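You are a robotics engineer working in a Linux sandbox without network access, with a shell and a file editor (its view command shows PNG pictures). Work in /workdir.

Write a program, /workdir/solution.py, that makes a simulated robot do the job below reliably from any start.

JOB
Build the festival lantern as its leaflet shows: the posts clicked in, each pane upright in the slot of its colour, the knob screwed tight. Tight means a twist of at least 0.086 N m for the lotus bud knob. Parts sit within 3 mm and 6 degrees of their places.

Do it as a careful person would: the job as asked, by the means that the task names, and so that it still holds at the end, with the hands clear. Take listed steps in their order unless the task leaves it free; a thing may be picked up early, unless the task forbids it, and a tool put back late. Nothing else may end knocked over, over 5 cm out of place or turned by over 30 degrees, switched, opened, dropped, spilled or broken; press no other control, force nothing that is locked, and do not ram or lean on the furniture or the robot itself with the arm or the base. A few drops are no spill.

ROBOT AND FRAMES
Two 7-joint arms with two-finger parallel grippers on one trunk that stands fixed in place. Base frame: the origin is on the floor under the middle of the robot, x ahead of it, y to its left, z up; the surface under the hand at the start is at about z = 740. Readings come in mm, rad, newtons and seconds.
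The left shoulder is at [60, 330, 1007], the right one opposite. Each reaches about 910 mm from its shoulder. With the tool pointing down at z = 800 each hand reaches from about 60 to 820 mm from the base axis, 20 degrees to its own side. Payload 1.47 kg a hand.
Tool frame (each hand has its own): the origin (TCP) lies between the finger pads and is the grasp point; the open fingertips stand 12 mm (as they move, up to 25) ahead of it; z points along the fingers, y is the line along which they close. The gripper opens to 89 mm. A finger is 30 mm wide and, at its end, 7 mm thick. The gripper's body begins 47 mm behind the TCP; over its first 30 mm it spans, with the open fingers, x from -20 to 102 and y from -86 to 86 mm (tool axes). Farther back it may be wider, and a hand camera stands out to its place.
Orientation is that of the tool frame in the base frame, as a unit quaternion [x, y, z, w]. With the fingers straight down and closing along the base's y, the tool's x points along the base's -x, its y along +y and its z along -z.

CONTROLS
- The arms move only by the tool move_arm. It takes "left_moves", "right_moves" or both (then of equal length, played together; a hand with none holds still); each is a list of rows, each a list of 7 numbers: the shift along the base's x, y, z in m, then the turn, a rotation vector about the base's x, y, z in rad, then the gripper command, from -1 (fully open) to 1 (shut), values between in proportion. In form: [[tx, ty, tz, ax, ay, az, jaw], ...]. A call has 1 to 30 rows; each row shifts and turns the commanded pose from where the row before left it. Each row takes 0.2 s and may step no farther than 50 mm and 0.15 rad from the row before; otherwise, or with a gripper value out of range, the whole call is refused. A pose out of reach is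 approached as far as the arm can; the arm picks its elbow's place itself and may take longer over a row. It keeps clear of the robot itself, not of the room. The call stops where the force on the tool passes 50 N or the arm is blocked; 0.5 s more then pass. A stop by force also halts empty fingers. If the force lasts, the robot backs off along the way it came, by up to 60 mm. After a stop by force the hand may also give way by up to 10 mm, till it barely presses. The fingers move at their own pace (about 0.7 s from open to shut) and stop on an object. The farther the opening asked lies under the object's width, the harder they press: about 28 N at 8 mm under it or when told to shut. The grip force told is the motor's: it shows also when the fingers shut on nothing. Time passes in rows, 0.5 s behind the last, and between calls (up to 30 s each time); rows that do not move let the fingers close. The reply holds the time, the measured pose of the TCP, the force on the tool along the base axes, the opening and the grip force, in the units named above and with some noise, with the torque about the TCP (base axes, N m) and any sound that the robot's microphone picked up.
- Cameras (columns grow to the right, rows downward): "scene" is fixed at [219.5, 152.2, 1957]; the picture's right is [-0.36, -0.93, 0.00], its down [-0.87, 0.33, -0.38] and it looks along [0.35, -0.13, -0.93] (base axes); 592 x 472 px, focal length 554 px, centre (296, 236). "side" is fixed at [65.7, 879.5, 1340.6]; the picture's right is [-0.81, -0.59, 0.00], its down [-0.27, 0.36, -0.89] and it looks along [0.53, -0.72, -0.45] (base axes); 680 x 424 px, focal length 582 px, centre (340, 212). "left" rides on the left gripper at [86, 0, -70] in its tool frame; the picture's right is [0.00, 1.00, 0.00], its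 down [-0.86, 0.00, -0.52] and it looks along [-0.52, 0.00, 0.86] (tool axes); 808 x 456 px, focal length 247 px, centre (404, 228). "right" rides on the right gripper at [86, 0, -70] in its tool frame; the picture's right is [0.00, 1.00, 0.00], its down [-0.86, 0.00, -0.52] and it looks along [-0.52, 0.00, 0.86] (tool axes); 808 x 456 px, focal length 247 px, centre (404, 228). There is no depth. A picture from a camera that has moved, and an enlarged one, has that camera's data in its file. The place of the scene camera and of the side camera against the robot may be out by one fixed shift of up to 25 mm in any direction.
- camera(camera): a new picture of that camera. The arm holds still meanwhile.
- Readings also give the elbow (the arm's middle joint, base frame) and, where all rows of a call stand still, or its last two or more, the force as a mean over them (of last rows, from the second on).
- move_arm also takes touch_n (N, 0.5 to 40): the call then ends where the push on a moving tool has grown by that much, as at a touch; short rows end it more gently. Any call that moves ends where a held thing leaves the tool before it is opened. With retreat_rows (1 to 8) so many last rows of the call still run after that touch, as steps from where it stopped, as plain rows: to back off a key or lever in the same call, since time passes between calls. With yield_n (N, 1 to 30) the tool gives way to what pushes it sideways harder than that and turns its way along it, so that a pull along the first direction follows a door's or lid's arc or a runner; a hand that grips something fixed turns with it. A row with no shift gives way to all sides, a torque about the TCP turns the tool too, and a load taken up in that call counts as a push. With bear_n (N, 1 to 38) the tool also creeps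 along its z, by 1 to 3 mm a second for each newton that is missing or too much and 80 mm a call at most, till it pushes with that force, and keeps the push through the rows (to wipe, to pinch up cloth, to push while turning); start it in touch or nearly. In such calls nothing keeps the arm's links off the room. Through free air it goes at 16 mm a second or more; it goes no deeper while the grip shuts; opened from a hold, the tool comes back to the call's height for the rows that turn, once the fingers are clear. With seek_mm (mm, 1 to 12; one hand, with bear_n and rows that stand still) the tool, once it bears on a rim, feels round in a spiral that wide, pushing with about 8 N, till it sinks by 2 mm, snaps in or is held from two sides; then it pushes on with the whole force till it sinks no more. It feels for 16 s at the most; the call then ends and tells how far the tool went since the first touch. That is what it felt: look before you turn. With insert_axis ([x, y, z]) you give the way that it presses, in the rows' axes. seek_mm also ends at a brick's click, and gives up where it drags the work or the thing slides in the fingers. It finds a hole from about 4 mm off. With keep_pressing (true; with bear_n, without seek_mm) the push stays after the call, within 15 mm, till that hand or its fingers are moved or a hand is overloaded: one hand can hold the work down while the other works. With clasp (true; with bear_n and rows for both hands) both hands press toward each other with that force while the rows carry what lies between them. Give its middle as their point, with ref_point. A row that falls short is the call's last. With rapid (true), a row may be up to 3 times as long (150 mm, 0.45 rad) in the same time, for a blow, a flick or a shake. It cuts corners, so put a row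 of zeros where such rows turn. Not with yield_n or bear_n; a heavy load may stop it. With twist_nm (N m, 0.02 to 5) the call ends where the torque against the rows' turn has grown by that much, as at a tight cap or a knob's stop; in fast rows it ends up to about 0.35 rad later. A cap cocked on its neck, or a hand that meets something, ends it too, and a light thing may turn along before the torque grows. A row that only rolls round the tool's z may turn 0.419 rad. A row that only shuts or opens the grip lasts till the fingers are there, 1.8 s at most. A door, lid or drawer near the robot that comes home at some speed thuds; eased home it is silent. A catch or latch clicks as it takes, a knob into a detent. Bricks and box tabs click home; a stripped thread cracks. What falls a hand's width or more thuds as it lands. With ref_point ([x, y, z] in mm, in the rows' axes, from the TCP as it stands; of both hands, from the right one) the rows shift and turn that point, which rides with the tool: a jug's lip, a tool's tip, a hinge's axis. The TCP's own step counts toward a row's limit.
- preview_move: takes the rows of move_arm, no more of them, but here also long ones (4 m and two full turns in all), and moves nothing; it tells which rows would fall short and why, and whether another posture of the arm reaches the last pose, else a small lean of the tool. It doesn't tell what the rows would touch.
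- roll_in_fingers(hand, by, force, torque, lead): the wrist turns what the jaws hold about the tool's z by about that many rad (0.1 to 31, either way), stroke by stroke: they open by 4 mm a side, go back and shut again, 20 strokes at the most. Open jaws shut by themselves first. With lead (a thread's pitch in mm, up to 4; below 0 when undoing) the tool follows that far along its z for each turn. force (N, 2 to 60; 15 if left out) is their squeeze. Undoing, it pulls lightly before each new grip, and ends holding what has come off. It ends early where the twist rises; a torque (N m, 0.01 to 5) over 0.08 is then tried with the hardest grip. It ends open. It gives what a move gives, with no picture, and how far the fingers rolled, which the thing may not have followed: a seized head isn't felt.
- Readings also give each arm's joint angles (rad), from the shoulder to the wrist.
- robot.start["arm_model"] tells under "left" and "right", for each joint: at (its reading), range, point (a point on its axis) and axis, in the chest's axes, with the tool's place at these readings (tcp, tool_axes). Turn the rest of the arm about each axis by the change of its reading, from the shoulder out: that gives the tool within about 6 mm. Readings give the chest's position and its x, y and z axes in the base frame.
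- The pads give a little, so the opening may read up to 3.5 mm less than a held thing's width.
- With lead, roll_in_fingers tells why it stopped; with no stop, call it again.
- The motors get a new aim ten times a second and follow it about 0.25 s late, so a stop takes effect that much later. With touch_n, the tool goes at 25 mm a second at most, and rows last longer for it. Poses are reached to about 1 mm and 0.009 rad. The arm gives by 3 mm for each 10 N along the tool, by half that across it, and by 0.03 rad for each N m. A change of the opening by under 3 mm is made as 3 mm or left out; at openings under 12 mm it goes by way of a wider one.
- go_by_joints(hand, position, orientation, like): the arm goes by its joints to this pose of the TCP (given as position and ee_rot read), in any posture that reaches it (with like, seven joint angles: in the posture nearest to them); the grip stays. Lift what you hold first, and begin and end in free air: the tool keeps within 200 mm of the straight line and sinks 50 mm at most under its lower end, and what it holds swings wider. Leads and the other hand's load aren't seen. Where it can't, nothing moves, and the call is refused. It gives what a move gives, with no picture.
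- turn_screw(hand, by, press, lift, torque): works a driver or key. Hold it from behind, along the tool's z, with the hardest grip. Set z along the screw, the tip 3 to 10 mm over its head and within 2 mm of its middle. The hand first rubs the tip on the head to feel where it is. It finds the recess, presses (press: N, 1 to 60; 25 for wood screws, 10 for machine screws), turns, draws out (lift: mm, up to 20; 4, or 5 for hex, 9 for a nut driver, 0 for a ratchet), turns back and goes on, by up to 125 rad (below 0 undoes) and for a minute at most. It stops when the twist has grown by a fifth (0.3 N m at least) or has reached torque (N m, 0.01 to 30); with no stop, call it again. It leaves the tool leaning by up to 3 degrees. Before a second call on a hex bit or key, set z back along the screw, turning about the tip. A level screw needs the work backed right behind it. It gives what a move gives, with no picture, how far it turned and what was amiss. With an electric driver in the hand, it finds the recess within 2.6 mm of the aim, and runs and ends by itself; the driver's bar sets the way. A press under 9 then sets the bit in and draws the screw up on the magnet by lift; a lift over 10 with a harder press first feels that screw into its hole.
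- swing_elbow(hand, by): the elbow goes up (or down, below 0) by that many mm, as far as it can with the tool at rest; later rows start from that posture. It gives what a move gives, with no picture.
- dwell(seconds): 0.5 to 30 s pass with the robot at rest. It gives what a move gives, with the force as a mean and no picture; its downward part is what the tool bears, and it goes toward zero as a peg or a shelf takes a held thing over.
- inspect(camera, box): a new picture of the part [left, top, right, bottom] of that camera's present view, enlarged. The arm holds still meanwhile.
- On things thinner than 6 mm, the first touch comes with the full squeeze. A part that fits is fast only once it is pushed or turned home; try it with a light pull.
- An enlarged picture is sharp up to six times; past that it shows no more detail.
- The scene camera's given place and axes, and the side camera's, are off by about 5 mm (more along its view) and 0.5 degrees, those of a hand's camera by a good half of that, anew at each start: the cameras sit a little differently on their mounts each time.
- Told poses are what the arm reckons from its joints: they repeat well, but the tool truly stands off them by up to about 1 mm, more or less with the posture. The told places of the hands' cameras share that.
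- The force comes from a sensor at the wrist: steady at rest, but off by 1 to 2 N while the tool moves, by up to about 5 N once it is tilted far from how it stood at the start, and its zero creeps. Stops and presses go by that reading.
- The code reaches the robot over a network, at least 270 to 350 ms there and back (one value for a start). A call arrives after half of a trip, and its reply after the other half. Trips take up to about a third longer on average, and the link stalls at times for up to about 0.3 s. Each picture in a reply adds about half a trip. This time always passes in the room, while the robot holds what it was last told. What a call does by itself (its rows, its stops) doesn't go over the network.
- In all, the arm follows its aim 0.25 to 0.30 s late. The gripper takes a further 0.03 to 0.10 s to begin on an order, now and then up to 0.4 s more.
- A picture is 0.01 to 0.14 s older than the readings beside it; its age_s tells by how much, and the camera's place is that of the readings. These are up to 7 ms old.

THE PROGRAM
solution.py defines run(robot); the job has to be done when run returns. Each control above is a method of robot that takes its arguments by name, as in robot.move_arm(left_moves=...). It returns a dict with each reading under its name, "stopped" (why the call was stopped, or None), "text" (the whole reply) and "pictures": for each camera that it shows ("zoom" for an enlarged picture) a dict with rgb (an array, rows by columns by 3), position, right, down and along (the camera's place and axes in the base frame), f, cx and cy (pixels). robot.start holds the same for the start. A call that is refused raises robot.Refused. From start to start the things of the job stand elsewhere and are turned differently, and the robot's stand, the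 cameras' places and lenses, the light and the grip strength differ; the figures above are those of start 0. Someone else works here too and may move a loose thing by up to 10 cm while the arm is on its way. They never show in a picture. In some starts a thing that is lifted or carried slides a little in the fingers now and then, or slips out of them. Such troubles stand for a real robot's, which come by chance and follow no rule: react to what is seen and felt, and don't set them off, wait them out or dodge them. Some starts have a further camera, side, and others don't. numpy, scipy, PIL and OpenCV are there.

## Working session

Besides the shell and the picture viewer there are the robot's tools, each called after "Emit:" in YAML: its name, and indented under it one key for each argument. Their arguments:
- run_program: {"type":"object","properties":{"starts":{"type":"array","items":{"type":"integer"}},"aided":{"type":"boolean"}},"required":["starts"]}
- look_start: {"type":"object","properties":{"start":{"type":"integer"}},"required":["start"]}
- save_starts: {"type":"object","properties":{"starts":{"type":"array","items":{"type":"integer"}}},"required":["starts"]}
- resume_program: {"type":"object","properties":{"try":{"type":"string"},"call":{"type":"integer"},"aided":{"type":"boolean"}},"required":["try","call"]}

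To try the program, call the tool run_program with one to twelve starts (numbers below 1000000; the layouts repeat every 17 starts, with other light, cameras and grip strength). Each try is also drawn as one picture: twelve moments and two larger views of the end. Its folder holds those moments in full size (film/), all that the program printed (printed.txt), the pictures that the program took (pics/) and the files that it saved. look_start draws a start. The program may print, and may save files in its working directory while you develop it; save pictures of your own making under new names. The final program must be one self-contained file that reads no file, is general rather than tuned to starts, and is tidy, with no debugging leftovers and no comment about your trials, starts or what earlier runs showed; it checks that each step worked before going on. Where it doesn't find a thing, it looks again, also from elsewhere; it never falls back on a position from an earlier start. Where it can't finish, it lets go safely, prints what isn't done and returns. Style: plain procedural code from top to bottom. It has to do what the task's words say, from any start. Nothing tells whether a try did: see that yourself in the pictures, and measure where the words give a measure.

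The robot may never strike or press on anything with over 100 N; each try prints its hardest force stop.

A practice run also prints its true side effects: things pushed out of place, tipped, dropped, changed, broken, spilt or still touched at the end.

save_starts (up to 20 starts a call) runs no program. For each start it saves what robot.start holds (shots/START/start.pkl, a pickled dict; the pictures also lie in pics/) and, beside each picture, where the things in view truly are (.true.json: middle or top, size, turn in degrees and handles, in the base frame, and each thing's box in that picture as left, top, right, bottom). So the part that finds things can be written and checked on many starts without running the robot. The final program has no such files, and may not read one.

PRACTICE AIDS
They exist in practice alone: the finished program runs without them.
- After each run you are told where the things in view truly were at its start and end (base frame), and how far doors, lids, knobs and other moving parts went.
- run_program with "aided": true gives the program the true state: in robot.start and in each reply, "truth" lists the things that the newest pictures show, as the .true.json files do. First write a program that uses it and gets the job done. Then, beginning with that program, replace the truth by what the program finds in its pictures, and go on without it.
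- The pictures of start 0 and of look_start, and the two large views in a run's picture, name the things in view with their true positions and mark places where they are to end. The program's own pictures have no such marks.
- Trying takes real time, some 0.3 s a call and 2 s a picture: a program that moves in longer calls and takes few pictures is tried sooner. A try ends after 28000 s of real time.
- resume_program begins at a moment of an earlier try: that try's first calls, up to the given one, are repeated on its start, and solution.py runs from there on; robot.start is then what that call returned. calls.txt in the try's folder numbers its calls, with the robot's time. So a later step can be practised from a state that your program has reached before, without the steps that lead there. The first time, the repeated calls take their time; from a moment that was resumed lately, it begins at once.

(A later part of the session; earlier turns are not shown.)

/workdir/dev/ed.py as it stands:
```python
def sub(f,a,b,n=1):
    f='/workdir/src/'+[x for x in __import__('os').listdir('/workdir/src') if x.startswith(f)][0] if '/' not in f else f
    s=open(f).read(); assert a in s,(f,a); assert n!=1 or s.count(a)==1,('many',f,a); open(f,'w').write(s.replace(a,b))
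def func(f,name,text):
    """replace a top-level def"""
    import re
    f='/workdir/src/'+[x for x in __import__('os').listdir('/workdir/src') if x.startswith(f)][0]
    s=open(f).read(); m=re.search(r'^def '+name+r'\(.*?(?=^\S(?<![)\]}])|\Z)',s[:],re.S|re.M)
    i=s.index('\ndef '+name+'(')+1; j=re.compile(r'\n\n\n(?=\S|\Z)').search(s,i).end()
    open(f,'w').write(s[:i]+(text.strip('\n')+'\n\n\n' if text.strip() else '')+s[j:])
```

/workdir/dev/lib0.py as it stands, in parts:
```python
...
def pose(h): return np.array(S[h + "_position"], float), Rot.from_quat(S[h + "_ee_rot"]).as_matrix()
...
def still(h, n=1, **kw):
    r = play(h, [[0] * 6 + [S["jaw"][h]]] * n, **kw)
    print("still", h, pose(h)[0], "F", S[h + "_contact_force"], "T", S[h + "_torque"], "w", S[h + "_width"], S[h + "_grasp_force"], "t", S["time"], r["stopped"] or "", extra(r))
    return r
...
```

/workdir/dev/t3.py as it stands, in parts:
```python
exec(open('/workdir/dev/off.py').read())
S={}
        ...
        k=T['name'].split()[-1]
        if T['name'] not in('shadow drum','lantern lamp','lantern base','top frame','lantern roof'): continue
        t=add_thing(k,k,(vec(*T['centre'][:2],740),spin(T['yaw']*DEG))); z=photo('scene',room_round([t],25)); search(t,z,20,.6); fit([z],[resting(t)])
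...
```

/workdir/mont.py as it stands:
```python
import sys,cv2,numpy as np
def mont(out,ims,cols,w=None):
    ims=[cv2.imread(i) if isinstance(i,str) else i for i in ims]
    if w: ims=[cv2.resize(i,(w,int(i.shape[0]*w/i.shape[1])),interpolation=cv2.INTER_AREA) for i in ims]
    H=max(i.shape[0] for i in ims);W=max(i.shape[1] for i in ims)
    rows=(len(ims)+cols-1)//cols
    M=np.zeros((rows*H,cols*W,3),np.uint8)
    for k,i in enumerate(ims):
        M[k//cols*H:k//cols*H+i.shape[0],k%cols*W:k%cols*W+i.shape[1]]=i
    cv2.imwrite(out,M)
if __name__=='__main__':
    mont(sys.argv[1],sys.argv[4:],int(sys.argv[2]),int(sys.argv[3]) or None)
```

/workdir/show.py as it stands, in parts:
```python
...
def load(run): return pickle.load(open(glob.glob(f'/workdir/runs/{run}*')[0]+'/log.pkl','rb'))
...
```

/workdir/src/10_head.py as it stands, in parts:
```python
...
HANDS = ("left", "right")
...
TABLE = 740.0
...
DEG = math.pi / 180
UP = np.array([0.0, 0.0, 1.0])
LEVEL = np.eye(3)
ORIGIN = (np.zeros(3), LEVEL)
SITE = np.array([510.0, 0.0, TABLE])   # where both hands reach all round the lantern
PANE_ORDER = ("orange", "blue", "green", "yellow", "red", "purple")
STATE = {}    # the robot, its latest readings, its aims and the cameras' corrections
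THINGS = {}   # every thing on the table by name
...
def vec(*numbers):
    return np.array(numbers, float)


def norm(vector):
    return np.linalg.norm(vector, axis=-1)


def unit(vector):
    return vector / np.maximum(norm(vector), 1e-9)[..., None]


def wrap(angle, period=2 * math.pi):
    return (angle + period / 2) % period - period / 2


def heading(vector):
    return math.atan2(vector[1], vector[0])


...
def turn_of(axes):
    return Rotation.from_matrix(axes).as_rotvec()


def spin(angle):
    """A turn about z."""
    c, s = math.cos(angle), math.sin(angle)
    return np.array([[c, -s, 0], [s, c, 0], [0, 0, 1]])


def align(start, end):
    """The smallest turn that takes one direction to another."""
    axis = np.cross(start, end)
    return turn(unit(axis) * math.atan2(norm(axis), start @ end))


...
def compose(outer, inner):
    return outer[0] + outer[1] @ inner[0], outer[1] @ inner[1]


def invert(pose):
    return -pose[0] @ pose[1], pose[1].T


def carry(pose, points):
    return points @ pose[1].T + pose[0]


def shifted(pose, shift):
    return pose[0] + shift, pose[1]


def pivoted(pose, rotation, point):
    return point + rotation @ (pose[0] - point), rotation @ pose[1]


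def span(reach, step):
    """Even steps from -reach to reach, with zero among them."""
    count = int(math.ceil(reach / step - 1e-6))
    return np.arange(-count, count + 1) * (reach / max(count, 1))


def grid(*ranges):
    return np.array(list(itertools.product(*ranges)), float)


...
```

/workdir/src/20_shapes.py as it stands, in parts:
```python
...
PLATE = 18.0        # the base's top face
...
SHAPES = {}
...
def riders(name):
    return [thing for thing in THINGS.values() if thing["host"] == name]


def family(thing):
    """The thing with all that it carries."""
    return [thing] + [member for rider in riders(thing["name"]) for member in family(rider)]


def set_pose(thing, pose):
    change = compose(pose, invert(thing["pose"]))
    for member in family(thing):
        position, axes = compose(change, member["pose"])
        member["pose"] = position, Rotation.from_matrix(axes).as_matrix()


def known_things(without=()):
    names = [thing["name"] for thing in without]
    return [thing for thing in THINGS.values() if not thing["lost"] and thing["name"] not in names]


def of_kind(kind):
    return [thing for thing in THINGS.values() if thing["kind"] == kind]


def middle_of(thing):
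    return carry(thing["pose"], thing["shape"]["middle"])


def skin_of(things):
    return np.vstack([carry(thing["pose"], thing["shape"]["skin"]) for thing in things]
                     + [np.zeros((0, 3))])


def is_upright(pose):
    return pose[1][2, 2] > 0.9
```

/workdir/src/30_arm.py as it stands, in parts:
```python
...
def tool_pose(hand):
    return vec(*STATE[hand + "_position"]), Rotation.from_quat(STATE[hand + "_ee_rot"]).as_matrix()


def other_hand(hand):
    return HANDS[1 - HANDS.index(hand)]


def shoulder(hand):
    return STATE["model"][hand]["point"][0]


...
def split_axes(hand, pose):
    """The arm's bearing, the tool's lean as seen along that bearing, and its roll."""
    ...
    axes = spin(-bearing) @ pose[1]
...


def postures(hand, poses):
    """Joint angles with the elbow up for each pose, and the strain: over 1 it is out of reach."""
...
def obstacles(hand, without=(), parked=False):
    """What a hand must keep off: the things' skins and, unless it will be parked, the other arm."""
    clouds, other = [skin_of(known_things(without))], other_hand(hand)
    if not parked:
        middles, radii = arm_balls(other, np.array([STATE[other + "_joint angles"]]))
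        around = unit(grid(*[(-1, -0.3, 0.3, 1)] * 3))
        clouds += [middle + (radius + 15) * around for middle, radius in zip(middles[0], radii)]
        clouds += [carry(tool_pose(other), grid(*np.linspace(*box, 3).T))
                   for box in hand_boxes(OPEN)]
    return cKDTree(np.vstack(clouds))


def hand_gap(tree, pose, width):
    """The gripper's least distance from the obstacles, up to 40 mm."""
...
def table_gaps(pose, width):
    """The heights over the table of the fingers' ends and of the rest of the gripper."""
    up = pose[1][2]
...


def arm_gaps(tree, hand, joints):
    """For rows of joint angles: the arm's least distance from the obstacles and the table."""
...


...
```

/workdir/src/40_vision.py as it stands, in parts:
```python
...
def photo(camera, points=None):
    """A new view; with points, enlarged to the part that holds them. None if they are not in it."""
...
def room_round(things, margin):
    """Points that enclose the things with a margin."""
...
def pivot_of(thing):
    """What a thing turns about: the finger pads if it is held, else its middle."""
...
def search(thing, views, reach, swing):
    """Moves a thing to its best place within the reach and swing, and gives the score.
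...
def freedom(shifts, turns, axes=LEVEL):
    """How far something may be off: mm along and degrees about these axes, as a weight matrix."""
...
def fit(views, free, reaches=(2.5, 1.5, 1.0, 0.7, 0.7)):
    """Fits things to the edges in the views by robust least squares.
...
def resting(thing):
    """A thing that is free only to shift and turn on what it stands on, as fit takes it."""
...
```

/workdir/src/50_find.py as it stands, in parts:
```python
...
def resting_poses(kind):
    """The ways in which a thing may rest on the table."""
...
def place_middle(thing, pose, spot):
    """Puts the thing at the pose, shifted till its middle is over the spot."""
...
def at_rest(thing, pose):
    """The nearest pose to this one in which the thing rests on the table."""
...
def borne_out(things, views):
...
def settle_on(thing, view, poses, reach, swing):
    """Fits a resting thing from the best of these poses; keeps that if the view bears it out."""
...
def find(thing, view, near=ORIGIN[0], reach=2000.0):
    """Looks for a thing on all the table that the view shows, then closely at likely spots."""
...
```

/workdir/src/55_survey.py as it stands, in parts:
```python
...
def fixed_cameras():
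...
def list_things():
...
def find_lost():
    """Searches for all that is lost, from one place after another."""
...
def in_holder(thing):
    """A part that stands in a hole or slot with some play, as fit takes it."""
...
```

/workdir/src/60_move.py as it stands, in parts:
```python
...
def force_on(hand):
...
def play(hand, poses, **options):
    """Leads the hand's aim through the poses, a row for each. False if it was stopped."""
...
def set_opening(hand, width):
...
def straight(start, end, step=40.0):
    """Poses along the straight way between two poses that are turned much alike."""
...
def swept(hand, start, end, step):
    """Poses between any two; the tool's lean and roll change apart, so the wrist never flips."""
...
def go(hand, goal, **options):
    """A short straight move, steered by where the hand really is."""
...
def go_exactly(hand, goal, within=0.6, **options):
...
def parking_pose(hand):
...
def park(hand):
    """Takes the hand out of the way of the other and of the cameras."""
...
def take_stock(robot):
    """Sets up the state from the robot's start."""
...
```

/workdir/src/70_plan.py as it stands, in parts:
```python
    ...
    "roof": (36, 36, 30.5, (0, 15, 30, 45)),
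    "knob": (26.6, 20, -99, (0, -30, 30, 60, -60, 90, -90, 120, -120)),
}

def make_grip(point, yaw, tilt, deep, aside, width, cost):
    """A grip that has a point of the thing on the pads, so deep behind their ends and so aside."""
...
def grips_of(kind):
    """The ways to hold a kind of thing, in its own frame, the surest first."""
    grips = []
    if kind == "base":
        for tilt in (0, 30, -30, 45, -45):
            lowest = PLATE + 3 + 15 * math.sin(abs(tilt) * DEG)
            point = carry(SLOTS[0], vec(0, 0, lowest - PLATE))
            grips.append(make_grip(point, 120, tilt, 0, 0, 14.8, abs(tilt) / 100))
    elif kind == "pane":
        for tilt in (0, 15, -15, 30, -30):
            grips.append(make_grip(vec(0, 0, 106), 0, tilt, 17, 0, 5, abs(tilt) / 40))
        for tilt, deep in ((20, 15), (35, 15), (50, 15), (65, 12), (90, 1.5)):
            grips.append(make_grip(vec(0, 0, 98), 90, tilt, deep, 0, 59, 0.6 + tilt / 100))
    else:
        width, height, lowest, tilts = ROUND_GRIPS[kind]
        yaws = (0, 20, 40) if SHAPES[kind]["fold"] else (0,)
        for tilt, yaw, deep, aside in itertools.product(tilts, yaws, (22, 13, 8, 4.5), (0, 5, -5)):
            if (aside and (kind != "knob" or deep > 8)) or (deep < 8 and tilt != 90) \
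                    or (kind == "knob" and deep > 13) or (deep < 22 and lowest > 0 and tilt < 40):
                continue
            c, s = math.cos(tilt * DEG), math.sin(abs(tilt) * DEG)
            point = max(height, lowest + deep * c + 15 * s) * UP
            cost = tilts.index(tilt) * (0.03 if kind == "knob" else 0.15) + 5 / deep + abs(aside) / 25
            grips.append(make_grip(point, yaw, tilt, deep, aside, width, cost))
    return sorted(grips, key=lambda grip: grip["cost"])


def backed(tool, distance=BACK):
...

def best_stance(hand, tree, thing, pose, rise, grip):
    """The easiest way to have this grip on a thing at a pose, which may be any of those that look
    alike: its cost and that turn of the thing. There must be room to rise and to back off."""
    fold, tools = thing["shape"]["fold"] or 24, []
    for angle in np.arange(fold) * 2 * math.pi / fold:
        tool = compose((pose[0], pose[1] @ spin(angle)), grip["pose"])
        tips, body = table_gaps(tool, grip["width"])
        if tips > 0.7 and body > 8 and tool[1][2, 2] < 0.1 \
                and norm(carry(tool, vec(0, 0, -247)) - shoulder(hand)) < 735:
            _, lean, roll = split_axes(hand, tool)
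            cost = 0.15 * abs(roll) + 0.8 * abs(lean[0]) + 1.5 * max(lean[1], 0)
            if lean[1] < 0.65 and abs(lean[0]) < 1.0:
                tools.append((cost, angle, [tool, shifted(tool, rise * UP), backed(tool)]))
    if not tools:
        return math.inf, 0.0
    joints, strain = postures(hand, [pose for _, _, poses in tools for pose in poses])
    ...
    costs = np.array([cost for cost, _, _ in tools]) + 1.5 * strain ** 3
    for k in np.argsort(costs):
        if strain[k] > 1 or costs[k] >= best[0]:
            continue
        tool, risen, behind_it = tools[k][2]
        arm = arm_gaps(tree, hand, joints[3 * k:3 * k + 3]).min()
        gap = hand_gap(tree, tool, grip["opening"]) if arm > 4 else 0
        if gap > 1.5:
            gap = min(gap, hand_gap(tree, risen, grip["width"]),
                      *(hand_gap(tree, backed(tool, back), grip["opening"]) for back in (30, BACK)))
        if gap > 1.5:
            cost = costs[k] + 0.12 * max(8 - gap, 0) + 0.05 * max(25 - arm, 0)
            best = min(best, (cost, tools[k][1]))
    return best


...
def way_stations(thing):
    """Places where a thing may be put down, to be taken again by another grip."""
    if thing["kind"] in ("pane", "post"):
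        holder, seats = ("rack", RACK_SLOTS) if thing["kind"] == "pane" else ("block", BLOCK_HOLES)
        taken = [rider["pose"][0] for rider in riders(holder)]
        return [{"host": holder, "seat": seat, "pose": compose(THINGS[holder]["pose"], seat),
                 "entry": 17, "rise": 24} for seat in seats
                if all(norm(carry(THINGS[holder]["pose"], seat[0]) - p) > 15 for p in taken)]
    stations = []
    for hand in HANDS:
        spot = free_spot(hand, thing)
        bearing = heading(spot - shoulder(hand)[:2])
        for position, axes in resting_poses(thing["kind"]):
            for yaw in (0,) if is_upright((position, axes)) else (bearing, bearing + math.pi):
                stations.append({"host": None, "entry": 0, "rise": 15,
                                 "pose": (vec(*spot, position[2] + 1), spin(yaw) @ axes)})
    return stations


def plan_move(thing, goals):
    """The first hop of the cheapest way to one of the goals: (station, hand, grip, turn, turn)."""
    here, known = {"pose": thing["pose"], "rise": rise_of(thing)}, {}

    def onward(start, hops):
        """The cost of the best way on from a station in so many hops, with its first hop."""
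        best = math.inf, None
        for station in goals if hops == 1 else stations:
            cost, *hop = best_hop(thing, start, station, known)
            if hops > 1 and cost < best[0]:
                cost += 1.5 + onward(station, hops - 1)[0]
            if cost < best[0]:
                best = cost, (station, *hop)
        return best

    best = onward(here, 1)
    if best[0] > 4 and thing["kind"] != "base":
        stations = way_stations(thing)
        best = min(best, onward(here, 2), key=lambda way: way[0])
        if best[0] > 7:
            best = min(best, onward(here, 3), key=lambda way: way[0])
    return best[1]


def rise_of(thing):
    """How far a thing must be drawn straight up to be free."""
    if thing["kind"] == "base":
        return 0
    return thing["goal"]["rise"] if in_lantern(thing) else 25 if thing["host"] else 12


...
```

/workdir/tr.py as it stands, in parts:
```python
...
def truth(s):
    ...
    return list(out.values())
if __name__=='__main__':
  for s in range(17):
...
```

```bash
cd /workdir
cat > src/80_handle.py <<'E'
# ---------------------------------------------------------------- taking things

def root_of(thing):
    """The thing on the table that carries this one, or the thing itself."""
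    return thing if thing["host"] not in THINGS else root_of(THINGS[thing["host"]])


def find_again(root, hand, view):
    """Fits a loose thing in a close view; if it is not there, looks for it round about."""
    if view is not None and settle_on(root, view, [root["pose"]], 10, 0.08):
        return True
    for camera in (hand, *fixed_cameras()):
        if find(root, photo(camera), middle_of(root), 150):
            return True
    for member in family(root):
        member["lost"] = True
    return False


def look_at(thing, hand):
    """Measures a thing from the hand that waits by it. False if it is no longer about there."""
    root, before = root_of(thing), middle_of(thing)
    view = photo(hand, room_round([thing], 20 if root is thing else 45))
    if not find_again(root, hand, view) or view is None or norm(middle_of(thing) - before) > 12:
        return False
    if root is not thing:
        fit([view], [in_holder(thing)], (3, 2, 1.5, 1.0, 0.7))
    return borne_out([thing], [view])


def centred(pose, thing, grip):
    """A thing's pose in the tool frame after the fingers have shut on it."""
    point = carry(pose, carry(grip["pose"], vec(0, 0, 12)))
    closing = pose[1] @ grip["pose"][1][:, 1]
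    if thing["kind"] in ("pane", "base"):
        rotation = align(closing, vec(0, 1, 0))
    else:
        rotation = align(pose[1][:, 2], unit(pose[1][:, 2] * (1, 0, 1)))
    return shifted(pivoted(pose, rotation, point), -point[1] * vec(0, 1, 0))


def let_go(hand, opening):
    """Opens the fingers and draws them back."""
    for thing in riders(hand):
        thing["host"] = None
    set_opening(hand, opening)
    return go(hand, backed(tool_pose(hand)))


def grasp(thing, hand, grip, angle):
    """Goes to a thing, looks at it and shuts the fingers on it. False if they hold nothing."""
    on_thing = compose((vec(0, 0, 0), spin(angle)), grip["pose"])
    STATE["opening"][hand] = grip["opening"]
    if not (park(other_hand(hand)) and travel(hand, backed(compose(thing["pose"], on_thing)))
            and look_at(thing, hand)):
        return False
    tool = compose(thing["pose"], on_thing)
    if go_exactly(hand, backed(tool, BACK - 5), 1.0) and go(hand, tool, touch_n=6) \
            and go_exactly(hand, tool, 0.8, touch_n=6):
        set_opening(hand, max(grip["width"] - (3 if thing["kind"] == "drum" else 9), 0))
        if is_gripped(hand, grip):
            planned = compose((thing["pose"][0], thing["pose"][1] @ spin(angle)), ORIGIN)
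            in_hand = centred(compose(invert(tool_pose(hand)), planned), thing, grip)
            thing.update({"host": hand, "grip": grip,
                          "in hand": (in_hand[0], in_hand[1] @ spin(-angle))})
            return True
    let_go(hand, grip["opening"])
    return False


def take(thing, hand, grip, angle):
    """Grasps a thing and draws it straight out of where it stands."""
    rise = rise_of(thing)
    if not grasp(thing, hand, grip, angle):
        return False
    go(hand, shifted(tool_pose(hand), rise * UP), touch_n=15)
    return thing["host"] == hand


# ---------------------------------------------------------------- joining things

def seat_pose(station):
    if station["host"] is None:
        return station["pose"]
    return compose(THINGS[station["host"]]["pose"], station["seat"])


def tool_over(thing, station, angle, height):
    """The tool's pose that has the held thing so high over its seat."""
    position, axes = seat_pose(station)
    return compose((position + height * UP, axes @ spin(angle)), invert(thing["in hand"]))


def in_fingers(thing):
    """A held thing, free to slide and turn on the pads, as fit takes it."""
    twist = 3 if thing["kind"] in ("frame", "roof") else 1
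    return thing, pivot_of(thing), freedom([1.2, 0.4, 1.2], [0.7, 2.5, twist],
                                           tool_pose(thing["host"])[1])


def look_at_joint(thing, station, closely):
    """Measures the held thing and what it goes into, in the same pictures."""
    hand, seat = thing["host"], seat_pose(station)[0]
    root = root_of(THINGS[station["host"]])
    joint = seat + (station["entry"] + station.get("foot", 0)) * UP
    views = [photo(hand)]
    if closely:
        views.append(photo(hand, joint + grid(*[(-station["size"], station["size"])] * 2, (-8, 8))))
    else:
        views += [photo(camera, room_round([thing, root], 8)) for camera in fixed_cameras()]
    views = [view for view in views if view]
    start = root["pose"]
    set_pose(root, at_rest(root, start))
    if not closely:
        search(root, views[:1], 6, 0.03)
    fit(views, [in_fingers(thing), resting(root)])
    if not borne_out([thing], views):
        set_pose(thing, compose(tool_pose(hand), thing["in hand"]))
        search(thing, views, 14, 0.35)
        fit(views, [in_fingers(thing), resting(root)])
    seen = borne_out([thing], views)
    if seen:
        thing["in hand"] = compose(invert(tool_pose(hand)), thing["pose"])
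    if not borne_out(family(root), views):
        set_pose(root, start)
        find_again(root, hand, None)
        return False
    return seen


def height_over(thing, station):
    return thing["pose"][0][2] - seat_pose(station)[0][2]


def lower(thing, station, angle):
    """Lowers the held thing till it meets something, slowly where it must find its way in."""
    hand = thing["host"]
    drop, aim = height_over(thing, station) + 2.5, STATE["aim"][hand]
    play(hand, straight(aim, shifted(aim, -drop * UP), 2.5), touch_n=4)


def line_up(thing, station, angle):
    """Brings the held thing to just over the mouth of its seat, by looking and correcting."""
    hand, height = thing["host"], station["entry"] + 4
    if not (go_exactly(hand, tool_over(thing, station, angle, height_over(thing, station)), 1.0)
            and go(hand, tool_over(thing, station, angle, height), touch_n=5)):
        return False
    for _ in range(4):
        if thing["host"] != hand or not look_at_joint(thing, station, True):
            return False
        miss = (thing["pose"][0] - seat_pose(station)[0])[:2]
        goal = tool_over(thing, station, angle, height)
        if norm(miss) < 0.45 and norm(turn_of(goal[1] @ tool_pose(hand)[1].T)) < 0.6 * DEG:
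            break
        go(hand, goal)
    return thing["host"] == hand


def put(thing, station):
    """Carries the held thing to a station and lowers it in. It is still held when this ends."""
    hand = thing["host"]
    for attempt in range(6):
        grip = dict(thing["grip"], pose=invert(thing["in hand"]))
        cost, angle = best_stance(hand, obstacles(hand, family(thing)), thing, seat_pose(station),
                                  station["rise"], grip)
        if cost == math.inf and attempt == 0:
            return False
        if travel(hand, tool_over(thing, station, angle, station["rise"])):
            if station["host"] is None:
                lower(thing, station, angle)
                return thing["host"] == hand
            seat = seat_pose(station)[0]
            if look_at_joint(thing, station, False) and norm(seat_pose(station)[0] - seat) < 12 \
                    and line_up(thing, station, angle):
                lower(thing, station, angle)
                if thing["host"] == hand and height_over(thing, station) < station["short"]:
                    return True
        if thing["host"] != hand or THINGS[station["host"] or "base"]["lost"]:
            return False
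        go(hand, shifted(tool_pose(hand),
                         max(station["rise"] - height_over(thing, station), 0) * UP))
    return False


def press(hand):
    """Pushes the held post straight down, a little harder each time, till it clicks."""
    (position, axes), aim, free = tool_pose(hand), STATE["aim"][hand], force_on(hand)[2]
    clicked = False
    for _ in range(25):
        push = force_on(hand)[2] - free
        if clicked or push > 45.5 or not riders(hand):
            break
        down = min(4.0, (47 - push) / 1.5)
        moved = go(hand, (vec(*position[:2], tool_pose(hand)[0][2] - down), axes))
        clicked = "snap" in STATE["text"] or "click" in STATE["text"]
        if not moved:
            return clicked
    play(hand, straight(STATE["aim"][hand], (vec(*aim[0][:2], tool_pose(hand)[0][2]), aim[1])))
    return clicked


def screw(hand):
    """Turns the held knob down its thread till it is tight."""
    for _ in range(8):
        note(STATE["robot"].roll_in_fingers(hand=hand, by=31, force=15, torque=0.14, lead=1))
        STATE["aim"][hand] = tool_pose(hand)
        if "twist" in STATE["text"]:
            return True
    return False


def release(thing, station):
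    """Lets go of a thing at its station and checks that it stays there."""
    hand, seat = thing["host"], seat_pose(station)
    turned = heading((seat[1].T @ thing["pose"][1])[:, 0])
    let_go(hand, thing["grip"]["opening"])
    if station["host"] is None:
        set_pose(thing, at_rest(thing, thing["pose"]))
        return True
    if thing["shape"]["fold"]:
        turned -= wrap(turned, 2 * math.pi / thing["shape"]["fold"])
    set_pose(thing, (seat[0], seat[1] @ spin(turned)))
    thing["host"] = station["host"]
    return sits_right(thing, station, hand)


def sits_right(thing, station, hand):
    """Looks from the hand whether a thing sits on its seat, and keeps the pose that it has."""
    view, root = photo(hand, room_round([thing], 45)), root_of(thing)
    thing["host"] = None
    fit([view], [resting(root), in_holder(thing)])
    thing["host"] = station["host"]
    position, axes = compose(invert(seat_pose(station)), thing["pose"])
    return borne_out([thing], [view]) and norm(position) < 2.8 and axes[2, 2] > math.cos(5.5 * DEG)


E
cat > src/90_job.py <<'E'
# ---------------------------------------------------------------- the job

def goal(host, seat, entry, rise, size, short=1.5, **more):
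    """A seat on a host. The part meets it at the height entry and is clear of all at rise; size
    is half the joint's width, and short how far over the seat a touch counts as being in."""
    return dict(host=host, seat=seat, entry=entry, rise=rise, size=size, short=short, **more)


def bring(thing, goals, finish=None):
    """Brings a thing to one of the goals, by way of other places if it takes another grip."""
    for _ in range(10):
        refresh()
        if not find_lost():
            return None
        for station in goals:
            station["pose"] = seat_pose(station)
        hop = plan_move(thing, goals)
        if hop is None:
            return None
        station, hand, grip, angle, _ = hop
        if not take(thing, hand, grip, angle):
            continue
        if put(thing, station):
            reached = any(station is wanted for wanted in goals)
            thing["goal"] = station
            done = reached and (finish is None or finish(hand))
            if release(thing, station) and done:
                return station
        elif thing["host"] == hand:
            return None
    return None


def slide_base():
    """Draws the base along the table to where both hands reach all round it."""
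    base = THINGS["base"]
    for _ in range(4):
        refresh()
        start = base["pose"][0]
        if max(norm((start - shoulder(hand))[:2]) for hand in HANDS) < 590:
            return True
        others = cKDTree(skin_of(known_things(family(base)))[:, :2])
        spots = SITE + grid(span(100, 10), span(60, 10), [0])
        way = start + np.linspace(0.2, 1, 9)[:, None, None] * (spots - start)
        room = others.query(way[..., :2])[0] - 108
        far = np.max([norm((spots - shoulder(hand))[:, :2]) for hand in HANDS], axis=0)
        merit = (0.3 * room[-1].clip(max=50) - far.clip(min=560) - 0.1 * norm(spots - start)
                 - 1000 * (room.min(0) < min(6, others.query(start[:2])[0] - 109)))
        spot = spots[merit.argmax()]
        if norm(spot - start) < 12:
            return True
        hop = plan_move(base, [{"pose": (spot, base["pose"][1]), "rise": 0, "unturned": True}])
        if hop is None:
            return False
        _, hand, grip, angle, _ = hop
        if grasp(base, hand, grip, angle):
            aim = STATE["aim"][hand]
            shift = (spot - base["pose"][0]) * (1, 1, 0) + 0.5 * UP
            play(hand, straight(aim, shifted(aim, shift), 10))
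            let_go(hand, grip["opening"])
            set_pose(base, at_rest(base, base["pose"]))
            look_at(base, hand)
    return False


def stand_knob():
    knob = THINGS["knob"]
    spots = [station for station in way_stations(knob) if is_upright(station["pose"])]
    return bring(knob, spots)


def build():
    """The leaflet's steps in their order. Gives what is left undone."""
    if not survey():
        return "finding the parts"
    stand_knob()
    if not bring(THINGS["lamp"], [goal("base", (PLATE * UP, LEVEL), 7.6, 26, 28)]):
        return "the lamp"
    if not bring(THINGS["drum"], [goal("lamp", (38 * UP, LEVEL), 18, 72, 32, 2.5, foot=38)]):
        return "the shadow drum"
    slide_base()
    sockets = [goal("base", socket, 13.6, 24, 20, 3.0, steepest=0) for socket in SOCKETS]
    sockets.sort(key=lambda socket: -norm(seat_pose(socket)[0] - shoulder("left")))
    for socket in sockets:
        post = min(riders("block"), key=lambda post: norm(post["pose"][0] - shoulder("left")))
        if not bring(post, [socket], press):
            return "the posts"
    for colour in PANE_ORDER:
        pane = next(pane for pane in of_kind("pane") if pane["colour"] == colour)
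        if not bring(pane, [goal("base", STATE["slots"][colour], 11.8, 145, 42)]):
            return f"the {colour} pane"
    if not bring(THINGS["frame"], [goal("base", (142 * UP, LEVEL), 12, 24, 95)]):
        return "the top frame"
    if not bring(THINGS["roof"], [goal("frame", (4 * UP, LEVEL), 32, 72, 110, 2.5)]):
        return "the roof"
    if not bring(THINGS["knob"], [goal("frame", (64 * UP, LEVEL), 0, 15, 25, 1.5, steepest=0)],
                 screw):
        return "the knob"
    return None


def run(robot):
    take_stock(robot)
    for hand in HANDS:
        go_by_joints(hand, parking_pose(hand))
    undone = build()
    print("The lantern is built." if undone is None else f"Not done: {undone} and what follows.")
E
python3 - <<'E'
exec(open('/workdir/dev/ed.py').read())
func('60','note','''
def is_gripped(hand, grip):
    """Whether the fingers press on something about as wide as the grip has it."""
    width = STATE[hand + "_width"]
    return STATE[hand + "_grasp_force"] > 3 and max(grip["width"] - 5, 1) < width < grip["width"] + 4


def note(reply):
    """Takes in a reply's readings; what a hand holds goes along with it, unless it slipped out."""
    STATE.update({key: value for key, value in reply.items() if key != "pictures"})
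    for hand in HANDS:
        for thing in riders(hand):
            set_pose(thing, compose(tool_pose(hand), thing["in hand"]))
            if not is_gripped(hand, thing["grip"]):
                thing.update(host=None, lost=True)
''')
sub('70','''def best_stance(hand, tree, thing, pose, rise, grip):''','''def best_stance(hand, tree, thing, pose, rise, grip, angles=None):''')
sub('70','''    for angle in np.arange(fold) * 2 * math.pi / fold:''','''    for angle in angles or np.arange(fold) * 2 * math.pi / fold:''')
sub('70','''                 "entry": 17, "rise": 24} for''','''                 "entry": 17, "rise": 24, "size": 42, "short": 2.0} for''')
sub('80','''            planned = compose((thing["pose"][0], thing["pose"][1] @ spin(angle)), ORIGIN)
''','''            planned = thing["pose"][0], thing["pose"][1] @ spin(angle)
''')
# the base is slid, not turned
sub('90','''        hop = plan_move(base, [{"pose": (spot, base["pose"][1]), "rise": 0, "unturned": True}])
        if hop is None:
            return False
        _, hand, grip, angle, _ = hop
''','''        hand, grip, angle = plan_slide(base, spot)
        if hand is None:
            return False
''')
sub('70','''def rise_of(thing):
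    """How far a thing must be drawn straight up to be free."""
    if thing["kind"] == "base":
        return 0
''','''def plan_slide(thing, spot):
    """The hand, grip and turn with which a thing is best slid to a spot, unturned."""
    best, way = (math.inf, None, None, 0.0), straight(thing["pose"], (spot, thing["pose"][1]), 70)
    for hand in HANDS:
        tree = obstacles(hand, family(thing), parked=True)
        whole = obstacles(hand, parked=True)
        for grip, angle in itertools.product(grips_of(thing["kind"]), np.arange(6) * 60 * DEG):
            cost = grip["cost"] + best_stance(hand, whole, thing, thing["pose"], 0, grip, [angle])[0]
            if cost < best[0]:
                cost += max(best_stance(hand, tree, thing, pose, 0, grip, [angle])[0] for pose in way)
            if cost < best[0]:
                best = cost, hand, grip, angle
    return best[1:]


def rise_of(thing):
    """How far a thing must be drawn straight up to be free."""
''')
sub('70','if best[0] > 4 and thing["kind"] != "base":','if best[0] > 4:')
E
cat > dev/fake.py <<'E'
# kinematic dry run with perfect sight: tests planning and routes only
exec(open('/workdir/dev/off.py').read())
KN={0:(404,46),1:(769,64),2:(503,155),3:(787,76),4:(498,35),5:(740,246),6:(761,66),7:(495,305),8:(521,356),9:(503,175),10:(731,213),11:(435,167),12:(513,253),13:(493,366),14:(760,120),15:(398,99),16:(432,358)}
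LF={0:(807,307),1:(942,194),2:(835,289),3:(923,257),4:(952,304),5:(967,237),6:(961,314),7:(933,261),8:(914,358),9:(890,289),10:(935,335),11:(928,360),12:(951,296),13:(944,306),14:(919,258),15:(838,362),16:(936,328)}
class Fake:
    Refused=ValueError
    def __init__(s,d): s.start=d; s.t=0; s.worst=0
    def read(s,h,pose):
        j,st=postures(h,[pose]); w=STATE['opening'][h]; g=getattr(s,'want',None)
        held=g is not None and w<g['width'] and s.hand==h
        return {h+'_position':pose[0].tolist(),h+'_ee_rot':Rotation.from_matrix(pose[1]).as_quat().tolist(),h+'_joint angles':j[0].tolist(),h+'_width':g['width'] if held else w,h+'_grasp_force':25*held,'stopped':None,'text':'snap twist'}
    def move_arm(s,**k):
        h='left' if 'left_moves' in k else 'right'; rows=np.array(k[h+'_moves']); s.t+=.2*len(rows)+.85
        assert norm(rows[:,:3]).max()<.05 and norm(rows[:,3:6]).max()<.15,(norm(rows[:,:3]).max(),norm(rows[:,3:6]).max())
        return s.read(h,STATE['aim'][h])
    def go_by_joints(s,hand,position,orientation,like): return s.read(hand,(vec(*position),Rotation.from_quat(orientation).as_matrix()))
    def roll_in_fingers(s,hand,**k): return s.read(hand,STATE['aim'][hand])
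def survey():
    list_things(); T=truth(S); g=np.random.default_rng(SEED); J=lambda: g.uniform(-JIT,JIT,2)
    N={'lantern base':'base','lantern lamp':'lamp','shadow drum':'drum','top frame':'frame','lantern roof':'roof'}
    P=pickle.load(open('data/layouts.pkl','rb'))[S]
    for k,(x,y,a) in P.items(): set_pose(THINGS[k],(vec(x,y,TABLE),spin(a*DEG)))
    r=resting_poses('knob')[0]; place_middle(THINGS['knob'],(r[0],spin(g.uniform(0,6.28))@r[1]),KN[S]); place_middle(THINGS['leaflet'],(vec(0,0,TABLE),LEVEL),LF[S])
    for t in THINGS.values(): t['lost']=False
    ps=sorted(of_kind('pane'),key=lambda p:p['pose'][0][0])
    for p,c in zip(ps,'green orange red blue purple yellow'.split()): p['colour']=c
    STATE['slots']=dict(zip(PANE_ORDER,SLOTS[::-1])); return True
def refresh(*a): pass
def look_at(*a): return True
def look_at_joint(*a): return True
def sits_right(*a): return True
def lower(thing,station,angle): go(thing['host'],tool_over(thing,station,angle,0))
def press(h): return True
_g=grasp
def grasp(thing,hand,grip,angle):
    STATE['robot'].want=grip; STATE['robot'].hand=hand; ok=_g(thing,hand,grip,angle)
    OUT.append(f"{thing['name'].replace(' ','')[:5] if thing['kind'] not in('post','pane') else thing['kind'][:2]}{hand[0].upper()}{grip['tilt']}{'e' if grip['width']==59 else ''}{'' if ok else '!'}"); return ok
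_t=travel
def travel(h,g):
    ok=_t(h,g)
    if not ok: OUT.append('NOROUTE')
    return ok
JIT=0;SEED=0
if __name__=='__main__':
  for S in eval(sys.argv[1]):
    SEED=S+100*int(sys.argv[2]); OUT=[]; t0=time.time(); R=Fake(pickle.load(open(f'shots/{S}/start.pkl','rb'))); take_stock(R)
    for h in HANDS: go_by_joints(h,parking_pose(h))
    u=build(); print(S,f'{time.time()-t0:.0f}s sim{R.t:.0f}',u or 'OK',THINGS['base']['pose'][0][:2].round(),' '.join(OUT),flush=True)
E
python3 - <<'E'
import sys,pickle,numpy as np
sys.path.insert(0,'/workdir'); from tr import truth
N={'lantern base':'base','lantern lamp':'lamp','shadow drum':'drum','top frame':'frame','lantern roof':'roof'}
out={}
for s in range(17):
    T=truth(s); P={N[t['name']]:(*t['centre'][:2],t['yaw']) for t in T if t['name'] in N}
    pa={t['name']:t for t in T if 'pane' in t['name']}; idx={'lotus pane':0,'hare pane':1,'carp pane':2,'moon pane':3,'drum pane':4,'star pane':5}
    a=np.radians(list(pa.values())[0]['yaw']); d=np.array([-np.sin(a),np.cos(a)]); d*=np.sign(d[0])
    P['rack']=(*np.mean([np.array(t['centre'][:2])-d*(35*idx[k]-87.5) for k,t in pa.items()],0),np.degrees(a))
    po=[t for t in T if 'post' in t['name']]; a=np.radians(po[0]['yaw']+90); R=np.array([[np.cos(a),-np.sin(a)],[np.sin(a),np.cos(a)]]); q=np.array([t['centre'][:2] for t in po])@R
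    P['block']=(*(R@((q.min(0)+q.max(0))/2)),np.degrees(a)); out[s]=P
    if len(P)<7 or np.ptp(q,axis=0).sum()<115: print(s,list(P),np.ptp(q,axis=0))
pickle.dump(out,open('/workdir/data/layouts.pkl','wb'))
E
timeout 500 python3 dev/fake.py "[0]" 0
```

```text
0 18s sim156 the posts [665. -49.] knobR-90 knobR-90 knobR-90 knobR-90 knobR-90 knobR-90 knobR-90 knobR-90 knobR-90 knobR-90 lampL45 drumR50
```

```bash
cd /workdir; cat > /tmp/t.py <<'E'
exec(open('/workdir/dev/fake.py').read().split("if __name__")[0])
ly,st=resting_poses('knob')
for g in grips_of('knob'):
    if abs(g['tilt']) in (30,60):
        L=max((table_gaps(compose((ly[0],ly[1]@spin(a)),g['pose']),26.6) for a in (0,math.pi)),key=lambda t:t[1]); U=table_gaps(compose(st,g['pose']),26.6)
        if L[0]>-3 and U[0]>-3: print(g['tilt'],g['pose'][0],round(g['cost'],2),np.round(L,1),np.round(U,1))
S=0;OUT=[];take_stock(Fake(pickle.load(open(f'shots/{S}/start.pkl','rb'))))
for h in HANDS: go_by_joints(h,parking_pose(h))
survey(); b=THINGS['base']; tree=obstacles('right',parked=True)
for g in grips_of('base'):
    t=compose(b['pose'],g['pose']); print(g['tilt'],g['pose'][0],hand_gap(tree,t,g['opening']),[round(best_stance('right',tree,b,b['pose'],0,g,[a*60*DEG])[0],1) for a in range(6)])
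E
python3 /tmp/t.py
```

```text
60 [-14.58   0.    28.42] 0.71 [-0.5 27.5] [ 3. 22.]
-60 [14.58  0.   28.42] 0.74 [-0.5 33.6] [  3. -44.]
-30 [12.75  0.   32.08] 0.85 [ 0.6 21.7] [ 3.1 22.6]
30 [-12.75   0.    32.08] 0.89 [  0.6 -38.4] [ 3.1 36. ]
60 [-17.08   0.    24.09] 0.92 [ 1.7 29.7] [-1.3 17.7]
60 [-12.08   0.    32.75] 0.92 [-2.7 25.3] [ 7.3 26.3]
-60 [12.08  0.   32.75] 0.95 [-2.7 31.4] [  7.3 -39.7]
-60 [17.08  0.   24.09] 0.95 [ 1.7 35.8] [ -1.3 -48.4]
0 [60.02 34.65 45.98] 3.47681431233409 [inf, inf, inf, inf, inf, inf]
30 [66.26 23.83 50.13] 3.429545128024451 [inf, inf, inf, inf, inf, inf]
-30 [53.77 45.47 50.13] 3.4735994549196043 [inf, inf, inf, inf, inf, inf]
45 [68.85 19.35 49.27] 3.3576022416466116 [inf, inf, inf, inf, inf, inf]
-45 [51.18 49.95 49.27] 0.0 [inf, inf, inf, inf, inf, inf]
```

```bash
cd /workdir
python3 - <<'E'
exec(open('/workdir/dev/ed.py').read())
sub('70','''    "knob": (26.6, 20, -99, (0, -30, 30, 60, -60, 90, -90, 120, -120)),
}''','''}
# The knob's grips: tilt, depth and place aside on the pads. With the second and third it can be
# taken where it lies and put down standing.
KNOB_GRIPS = ((0, 14, 0), (-30, 9.5, -7), (60, 7, 3.5), (90, 10, 0), (-90, 10, 0),
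              (-60, 7, -3.5), (-120, 7, 3.5), (120, 7, -3.5), (-150, 9.5, 7))''')
sub('70','''    else:
        width, height, lowest, tilts = ROUND_GRIPS[kind]
        yaws = (0, 20, 40) if SHAPES[kind]["fold"] else (0,)
        for tilt, yaw, deep, aside in itertools.product(tilts, yaws, (22, 13, 8, 4.5), (0, 5, -5)):
            if (aside and (kind != "knob" or deep > 8)) or (deep < 8 and tilt != 90) \\
                    or (kind == "knob" and deep > 13) or (deep < 22 and lowest > 0 and tilt < 40):
                continue
            c, s = math.cos(tilt * DEG), math.sin(abs(tilt) * DEG)
            point = max(height, lowest + deep * c + 15 * s) * UP
            cost = tilts.index(tilt) * (0.03 if kind == "knob" else 0.15) + 5 / deep + abs(aside) / 25
            grips.append(make_grip(point, yaw, tilt, deep, aside, width, cost))
''','''    elif kind == "knob":
        for k, (tilt, deep, aside) in enumerate(KNOB_GRIPS):
            grips.append(make_grip(20 * UP, 0, tilt, deep, aside, 26.6, 0.1 * k))
    else:
        width, height, lowest, tilts = ROUND_GRIPS[kind]
        for tilt, yaw in itertools.product(tilts, (0, 20, 40) if SHAPES[kind]["fold"] else (0,)):
            for deep in (22,) if tilt < 40 else (22, 13) if tilt < 90 else (min(width / 2 - 1.5, 20),):
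                floor = lowest + deep * math.cos(tilt * DEG) + 15 * math.sin(tilt * DEG)
                grips.append(make_grip(max(height, floor) * UP, yaw, tilt, deep, 0, width,
                                       0.15 * tilts.index(tilt) + 5 / deep))
''')
sub('70','''            gap = min(gap, hand_gap(tree, risen, grip["width"]),
''','''            gap = min(gap, hand_gap(tree, risen, grip["width"]) if rise else gap,
''')
sub('70','position[2] + 1)','position[2])')
E
python3 /tmp/t.py; timeout 570 python3 dev/fake.py "range(0,17,2)" 0 > /tmp/a 2>&1 & timeout 570 python3 dev/fake.py "range(1,17,2)" 0 >/tmp/b 2>&1; wait; sort -n /tmp/a /tmp/b
```

```text
-30 [13.73  0.   29.78] 0.1 [ 1.4 22.5] [ 0.8 20.3]
60 [-17.19   0.    25.88] 0.2 [ 2.  29.9] [ 0.5 19.5]
-60 [17.19  0.   25.88] 0.5 [ 2.  36.1] [  0.5 -46.6]
0 [60.02 34.65 45.98] 3.47681431233409 [np.float64(0.8), inf, inf, inf, np.float64(0.9), np.float64(0.7)]
30 [66.26 23.83 50.13] 3.429545128024451 [np.float64(0.6), np.float64(1.3), inf, inf, inf, np.float64(1.1)]
-30 [53.77 45.47 50.13] 3.4735994549196043 [inf, inf, np.float64(1.7), np.float64(1.5), np.float64(1.2), inf]
45 [68.85 19.35 49.27] 3.3576022416466116 [np.float64(0.6), inf, inf, inf, inf, np.float64(1.4)]
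-45 [51.18 49.95 49.27] 0.0 [inf, inf, inf, inf, inf, inf]
0 44s sim353 the knob [530.   0.] NOROUTE knobR-30! NOROUTE knobR-30! NOROUTE knobR-30! NOROUTE knobR-30! NOROUTE knobR-30! NOROUTE knobR-30! NOROUTE knobR-30! NOROUTE knobR-30! NOROUTE knobR-30! NOROUTE knobR-30! lampL45 drumR50 baseL45 poL0 poL0 poL0 poL0 poL0 poL0 paR0 paR0 paR0 paR20e paR0 paR0 paR20e paR0 frameL0 roofR0 NOROUTE knobR-30! NOROUTE knobR-30! NOROUTE knobR-30! NOROUTE knobR-30! NOROUTE knobR-30! NOROUTE knobR-30! NOROUTE knobR-30! NOROUTE knobR-30! NOROUTE knobR-30! NOROUTE knobR-30!
1 22s sim398 OK [450. -60.] lampR45 drumR35 baseL45 poL0 poL0 poL0 poL0 poL0 poL0 paR0 paR0 paR0 paR20e paR0 paR0 paR0 frameL0 roofR0 knobL-60 knobR-30 knobR0
2 4s sim52 the shadow drum [527.  -4.] knobL-30 lampL45
3 25s sim391 OK [480. -40.] lampR35 drumR35 baseL45 poL0 poL0 poL0 poL0 poL0 poL0 paR0 paR0 paR0 paR0 paR0 paR0 frameL0 roofR0 knobL-120 knobR-30 knobR0
4 4s sim58 the posts [610. -40.] lampL45 drumR0 baseL45
5 26s sim396 OK [480. -40.] lampR35 drumR20 baseL45 poL0 poL0 poL0 poL0 poL0 poL0 paR0 paR0 paR0 paR20e paR0 paR0 paR0 frameL0 roofR0 knobL-90 knobR-30 knobR0
6 20s sim361 OK [490.  20.] knobR-30 lampL35 drumL35 baseR45 poL0 poL0 poL0 poL0 poL0 poL0 paR0 paR0 paR0 paR0 paR0 paR0 frameL0 roofR0 knobR0
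7 2s sim47 the shadow drum [611.  42.] knobR-30 lampL45
8 21s sim385 OK [520.  -6.] knobL-30 lampR45 drumR35 poL0 poL0 poL0 poL0 poR45 poL0 poL30 poL0 paR0 paR0 paR0 paR0 paR0 paR0 frameL0 roofR15 knobL0
9 28s sim401 OK [490. -20.] lampR55 drumL20 baseL45 poL0 poL0 poL0 poL0 poL0 poL0 paR0 paR0 paR0 paR0 paR0 paR0 frameL0 roofR15 knobL-90 knobR-30 knobR0
10 17s sim304 the knob [450.   0.] lampR35 drumL35 baseL45 poL0 poL0 poL0 poL0 poL0 poL0 paR0 paR0 paR0 paR0 paR0 paR0 frameL0 roofR0
11 2s sim45 the lamp [662. -20.] knobL-90 knobR-30
12 4s sim52 the shadow drum [637. -18.] knobL-30 lampL45
13 19s sim307 the knob [510.  -0.] lampR45 drumL0 baseL45 poL0 poL0 poL0 poL0 poL0 poL0 paR0 paR0 paR0 paR0 paR0 paR0 frameL0 roofR15
14 21s sim329 the knob [510.   0.] lampR45 drumR20 baseL45 poL0 poL0 poL0 poL0 poL0 poL0 paR0 paR15 paR0 paR35e paR0 paR0 paR30 frameL0 roofR0
15 20s sim355 OK [510.   0.] knobR-30 lampL45 drumL20 baseL45 poL0 poL0 poL0 poL0 poL0 poL0 paR0 paR0 paR0 paR0 paR0 paR0 frameL0 roofR0 knobR0
16 20s sim370 OK [490.  20.] knobR-30 lampL45 drumL50 baseL45 poL0 poL0 poL0 poL0 poL0 poL0 paR0 paR0 paR0 paR20e paR0 paR0 paR15 frameL0 roofR0 knobR0
```

```bash
cd /workdir; sed -i 's/if tips > 0.7 and body > 8/if tips > 0.3 and body > 8/' src/70_plan.py
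cat > dev/why.py <<'E'
exec(open('/workdir/dev/fake.py').read().split("if __name__")[0])
def setup(s,seed=0,gone=()):
    global S,OUT,SEED
    S=s;SEED=s+100*seed;OUT=[];take_stock(Fake(pickle.load(open(f'shots/{S}/start.pkl','rb'))))
    for h in HANDS: go_by_joints(h,parking_pose(h))
    survey()
    for g in gone: THINGS[g]['lost']=True
def why(name,top=4):
    t=THINGS[name]; rows=[]
    for h in HANDS:
        tree=obstacles(h,family(t),parked=True)
        for g in grips_of(t['kind']):
            for a in np.arange(t['shape']['fold'] or 48)*2*math.pi/(t['shape']['fold'] or 48):
                tool=compose((t['pose'][0],t['pose'][1]@spin(a)),g['pose']); tg=table_gaps(tool,g['width'])
                if tg[0]<0.3 or tg[1]<8 or norm(carry(tool,vec(0,0,-247))-shoulder(h))>760: continue
                j,st=postures(h,[tool,backed(tool)]); ag=arm_gaps(tree,h,j); hg=min(hand_gap(tree,backed(tool,b),g['opening']) for b in (0,30,65)); _,lean,roll=split_axes(h,tool)
                rows.append((max(st.max()-1,0)*100+max(4-ag.min(),0)+max(1.5-hg,0)*10,h,g['tilt'],round(a/DEG),st,ag,round(hg,1),lean[:2],round(roll,1)))
    print(S,name,middle_of(t),t['pose'][1][:,2])
    for r in sorted(rows,key=lambda r:r[0])[:top]: print('   ',*r[1:])
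E
cat > /tmp/t.py <<'E'
exec(open('/workdir/dev/why.py').read())
for s in (2,7,12): setup(s,0,['lamp']); why('drum',3)
setup(11); why('lamp',3)
for s in (10,13,14): setup(s); why('knob',3)
setup(0); k=THINGS['knob']; hop=plan_move(k,[st for st in way_stations(k) if is_upright(st['pose'])]); g=backed(compose((k['pose'][0],k['pose'][1]@spin(hop[3])),hop[2]['pose'])); print(split_axes('right',g),postures('right',[g]))
P=swept('right',tool_pose('right'),g,40); print(postures('right',P)[1])
E
python3 /tmp/t.py
```

```text
2 drum [ 850.99 -112.98  768.  ] [ 0. -0.  1.]
    right 35 60 [0.9  0.56] [13.9  59.53] 0.8 [-0.32 -0.52] -0.6
    right 35 52 [0.98 0.68] [23.27 68.57] 0.0 [-0.39 -0.47] -0.7
    right 35 68 [0.83 0.46] [ 5.56 52.61] 0.0 [-0.24 -0.56] -0.4
7 drum [ 922.   -166.97  768.  ] [ 0. -0.  1.]
    right 62 112 [1.01 0.48] [-21.52   6.63] 4.5 [ 0.5  -0.96] 0.5
    right 62 105 [0.98 0.37] [-23.84 -12.  ] 8.0 [ 0.33 -1.03] 0.3
    right 72 112 [1.   0.61] [-16.9   -5.58] 0.0 [ 0.6  -1.11] 0.5
12 drum [ 885.97 -172.    768.  ] [ 0. -0.  1.]
    right 50 338 [0.97 0.63] [14.85 62.05] 0.0 [-0.64 -0.59] -0.8
    right 50 345 [0.87 0.48] [ 6.18 42.82] 0.0 [-0.54 -0.69] -0.7
    right 35 0 [1.01 0.62] [ 6.77 51.83] 0.0 [-0.19 -0.58] -0.3
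11 lamp [ 911.03 -119.97  789.5 ] [0. 0. 1.]
    right 55 307 [1.03 0.59] [ 6.9  53.57] 39.3 [-0.49 -0.83] -0.5
    right 65 307 [0.99 0.54] [-4.15 45.69] 36.4 [-0.59 -0.97] -0.5
    right 45 330 [1.04 0.52] [-4.95 34.57] 10.1 [-0.01 -0.79] -0.0
10 knob [731.  213.  753.3] [ 0.96 -0.28  0.07]
    left 90 0 [0.43 0.43] [ 59.82 100.1 ] 40.0 [-0.01 -0.07] -0.1
    left -120 180 [0.9  0.78] [ 4.95 49.18] 0.0 [-0.08 -0.58] 3.0
    left 120 0 [0. 0.] [ 4.95 49.18] 0.0 [-0.08 -0.58] -0.1
13 knob [493.  366.  753.3] [ 0.66 -0.75  0.07]
    left 90 0 [0.01 0.  ] [143.77 208.63] 32.0 [-0.05 -0.04] -1.0
    left -90 180 [0.01 0.  ] [143.77 208.63] 40.0 [-0.05 -0.04] 2.2
    left -60 180 [0.55 0.5 ] [40.41 63.76] 25.3 [0.31 0.33] 2.4
14 knob [760.  120.  753.3] [ 0.48 -0.87  0.07]
    left 90 0 [0.98 0.99] [ 95.06 208.63] 0.0 [-0.05 -0.05] -0.8
    left -90 180 [0.98 0.99] [ 95.06 208.63] 0.0 [-0.05 -0.05] 2.4
    left -120 180 [0.28 0.05] [17.05 50.93] 0.0 [-0.47 -0.35] 2.2
(0.8186650154683462, array([ 0.02, -0.46,  0.  ]), -3.1017309262691994) (array([[ 0.82,  0.1 ,  0.04,  2.59,  0.18, -0.01,  2.96]]), array([1.19]))
[0.   0.   0.01 0.16 0.28 0.4  0.56 0.7  0.82 0.92 0.99 1.03 1.04 1.02 0.97 0.89 0.98 1.18 1.29 1.19]
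```

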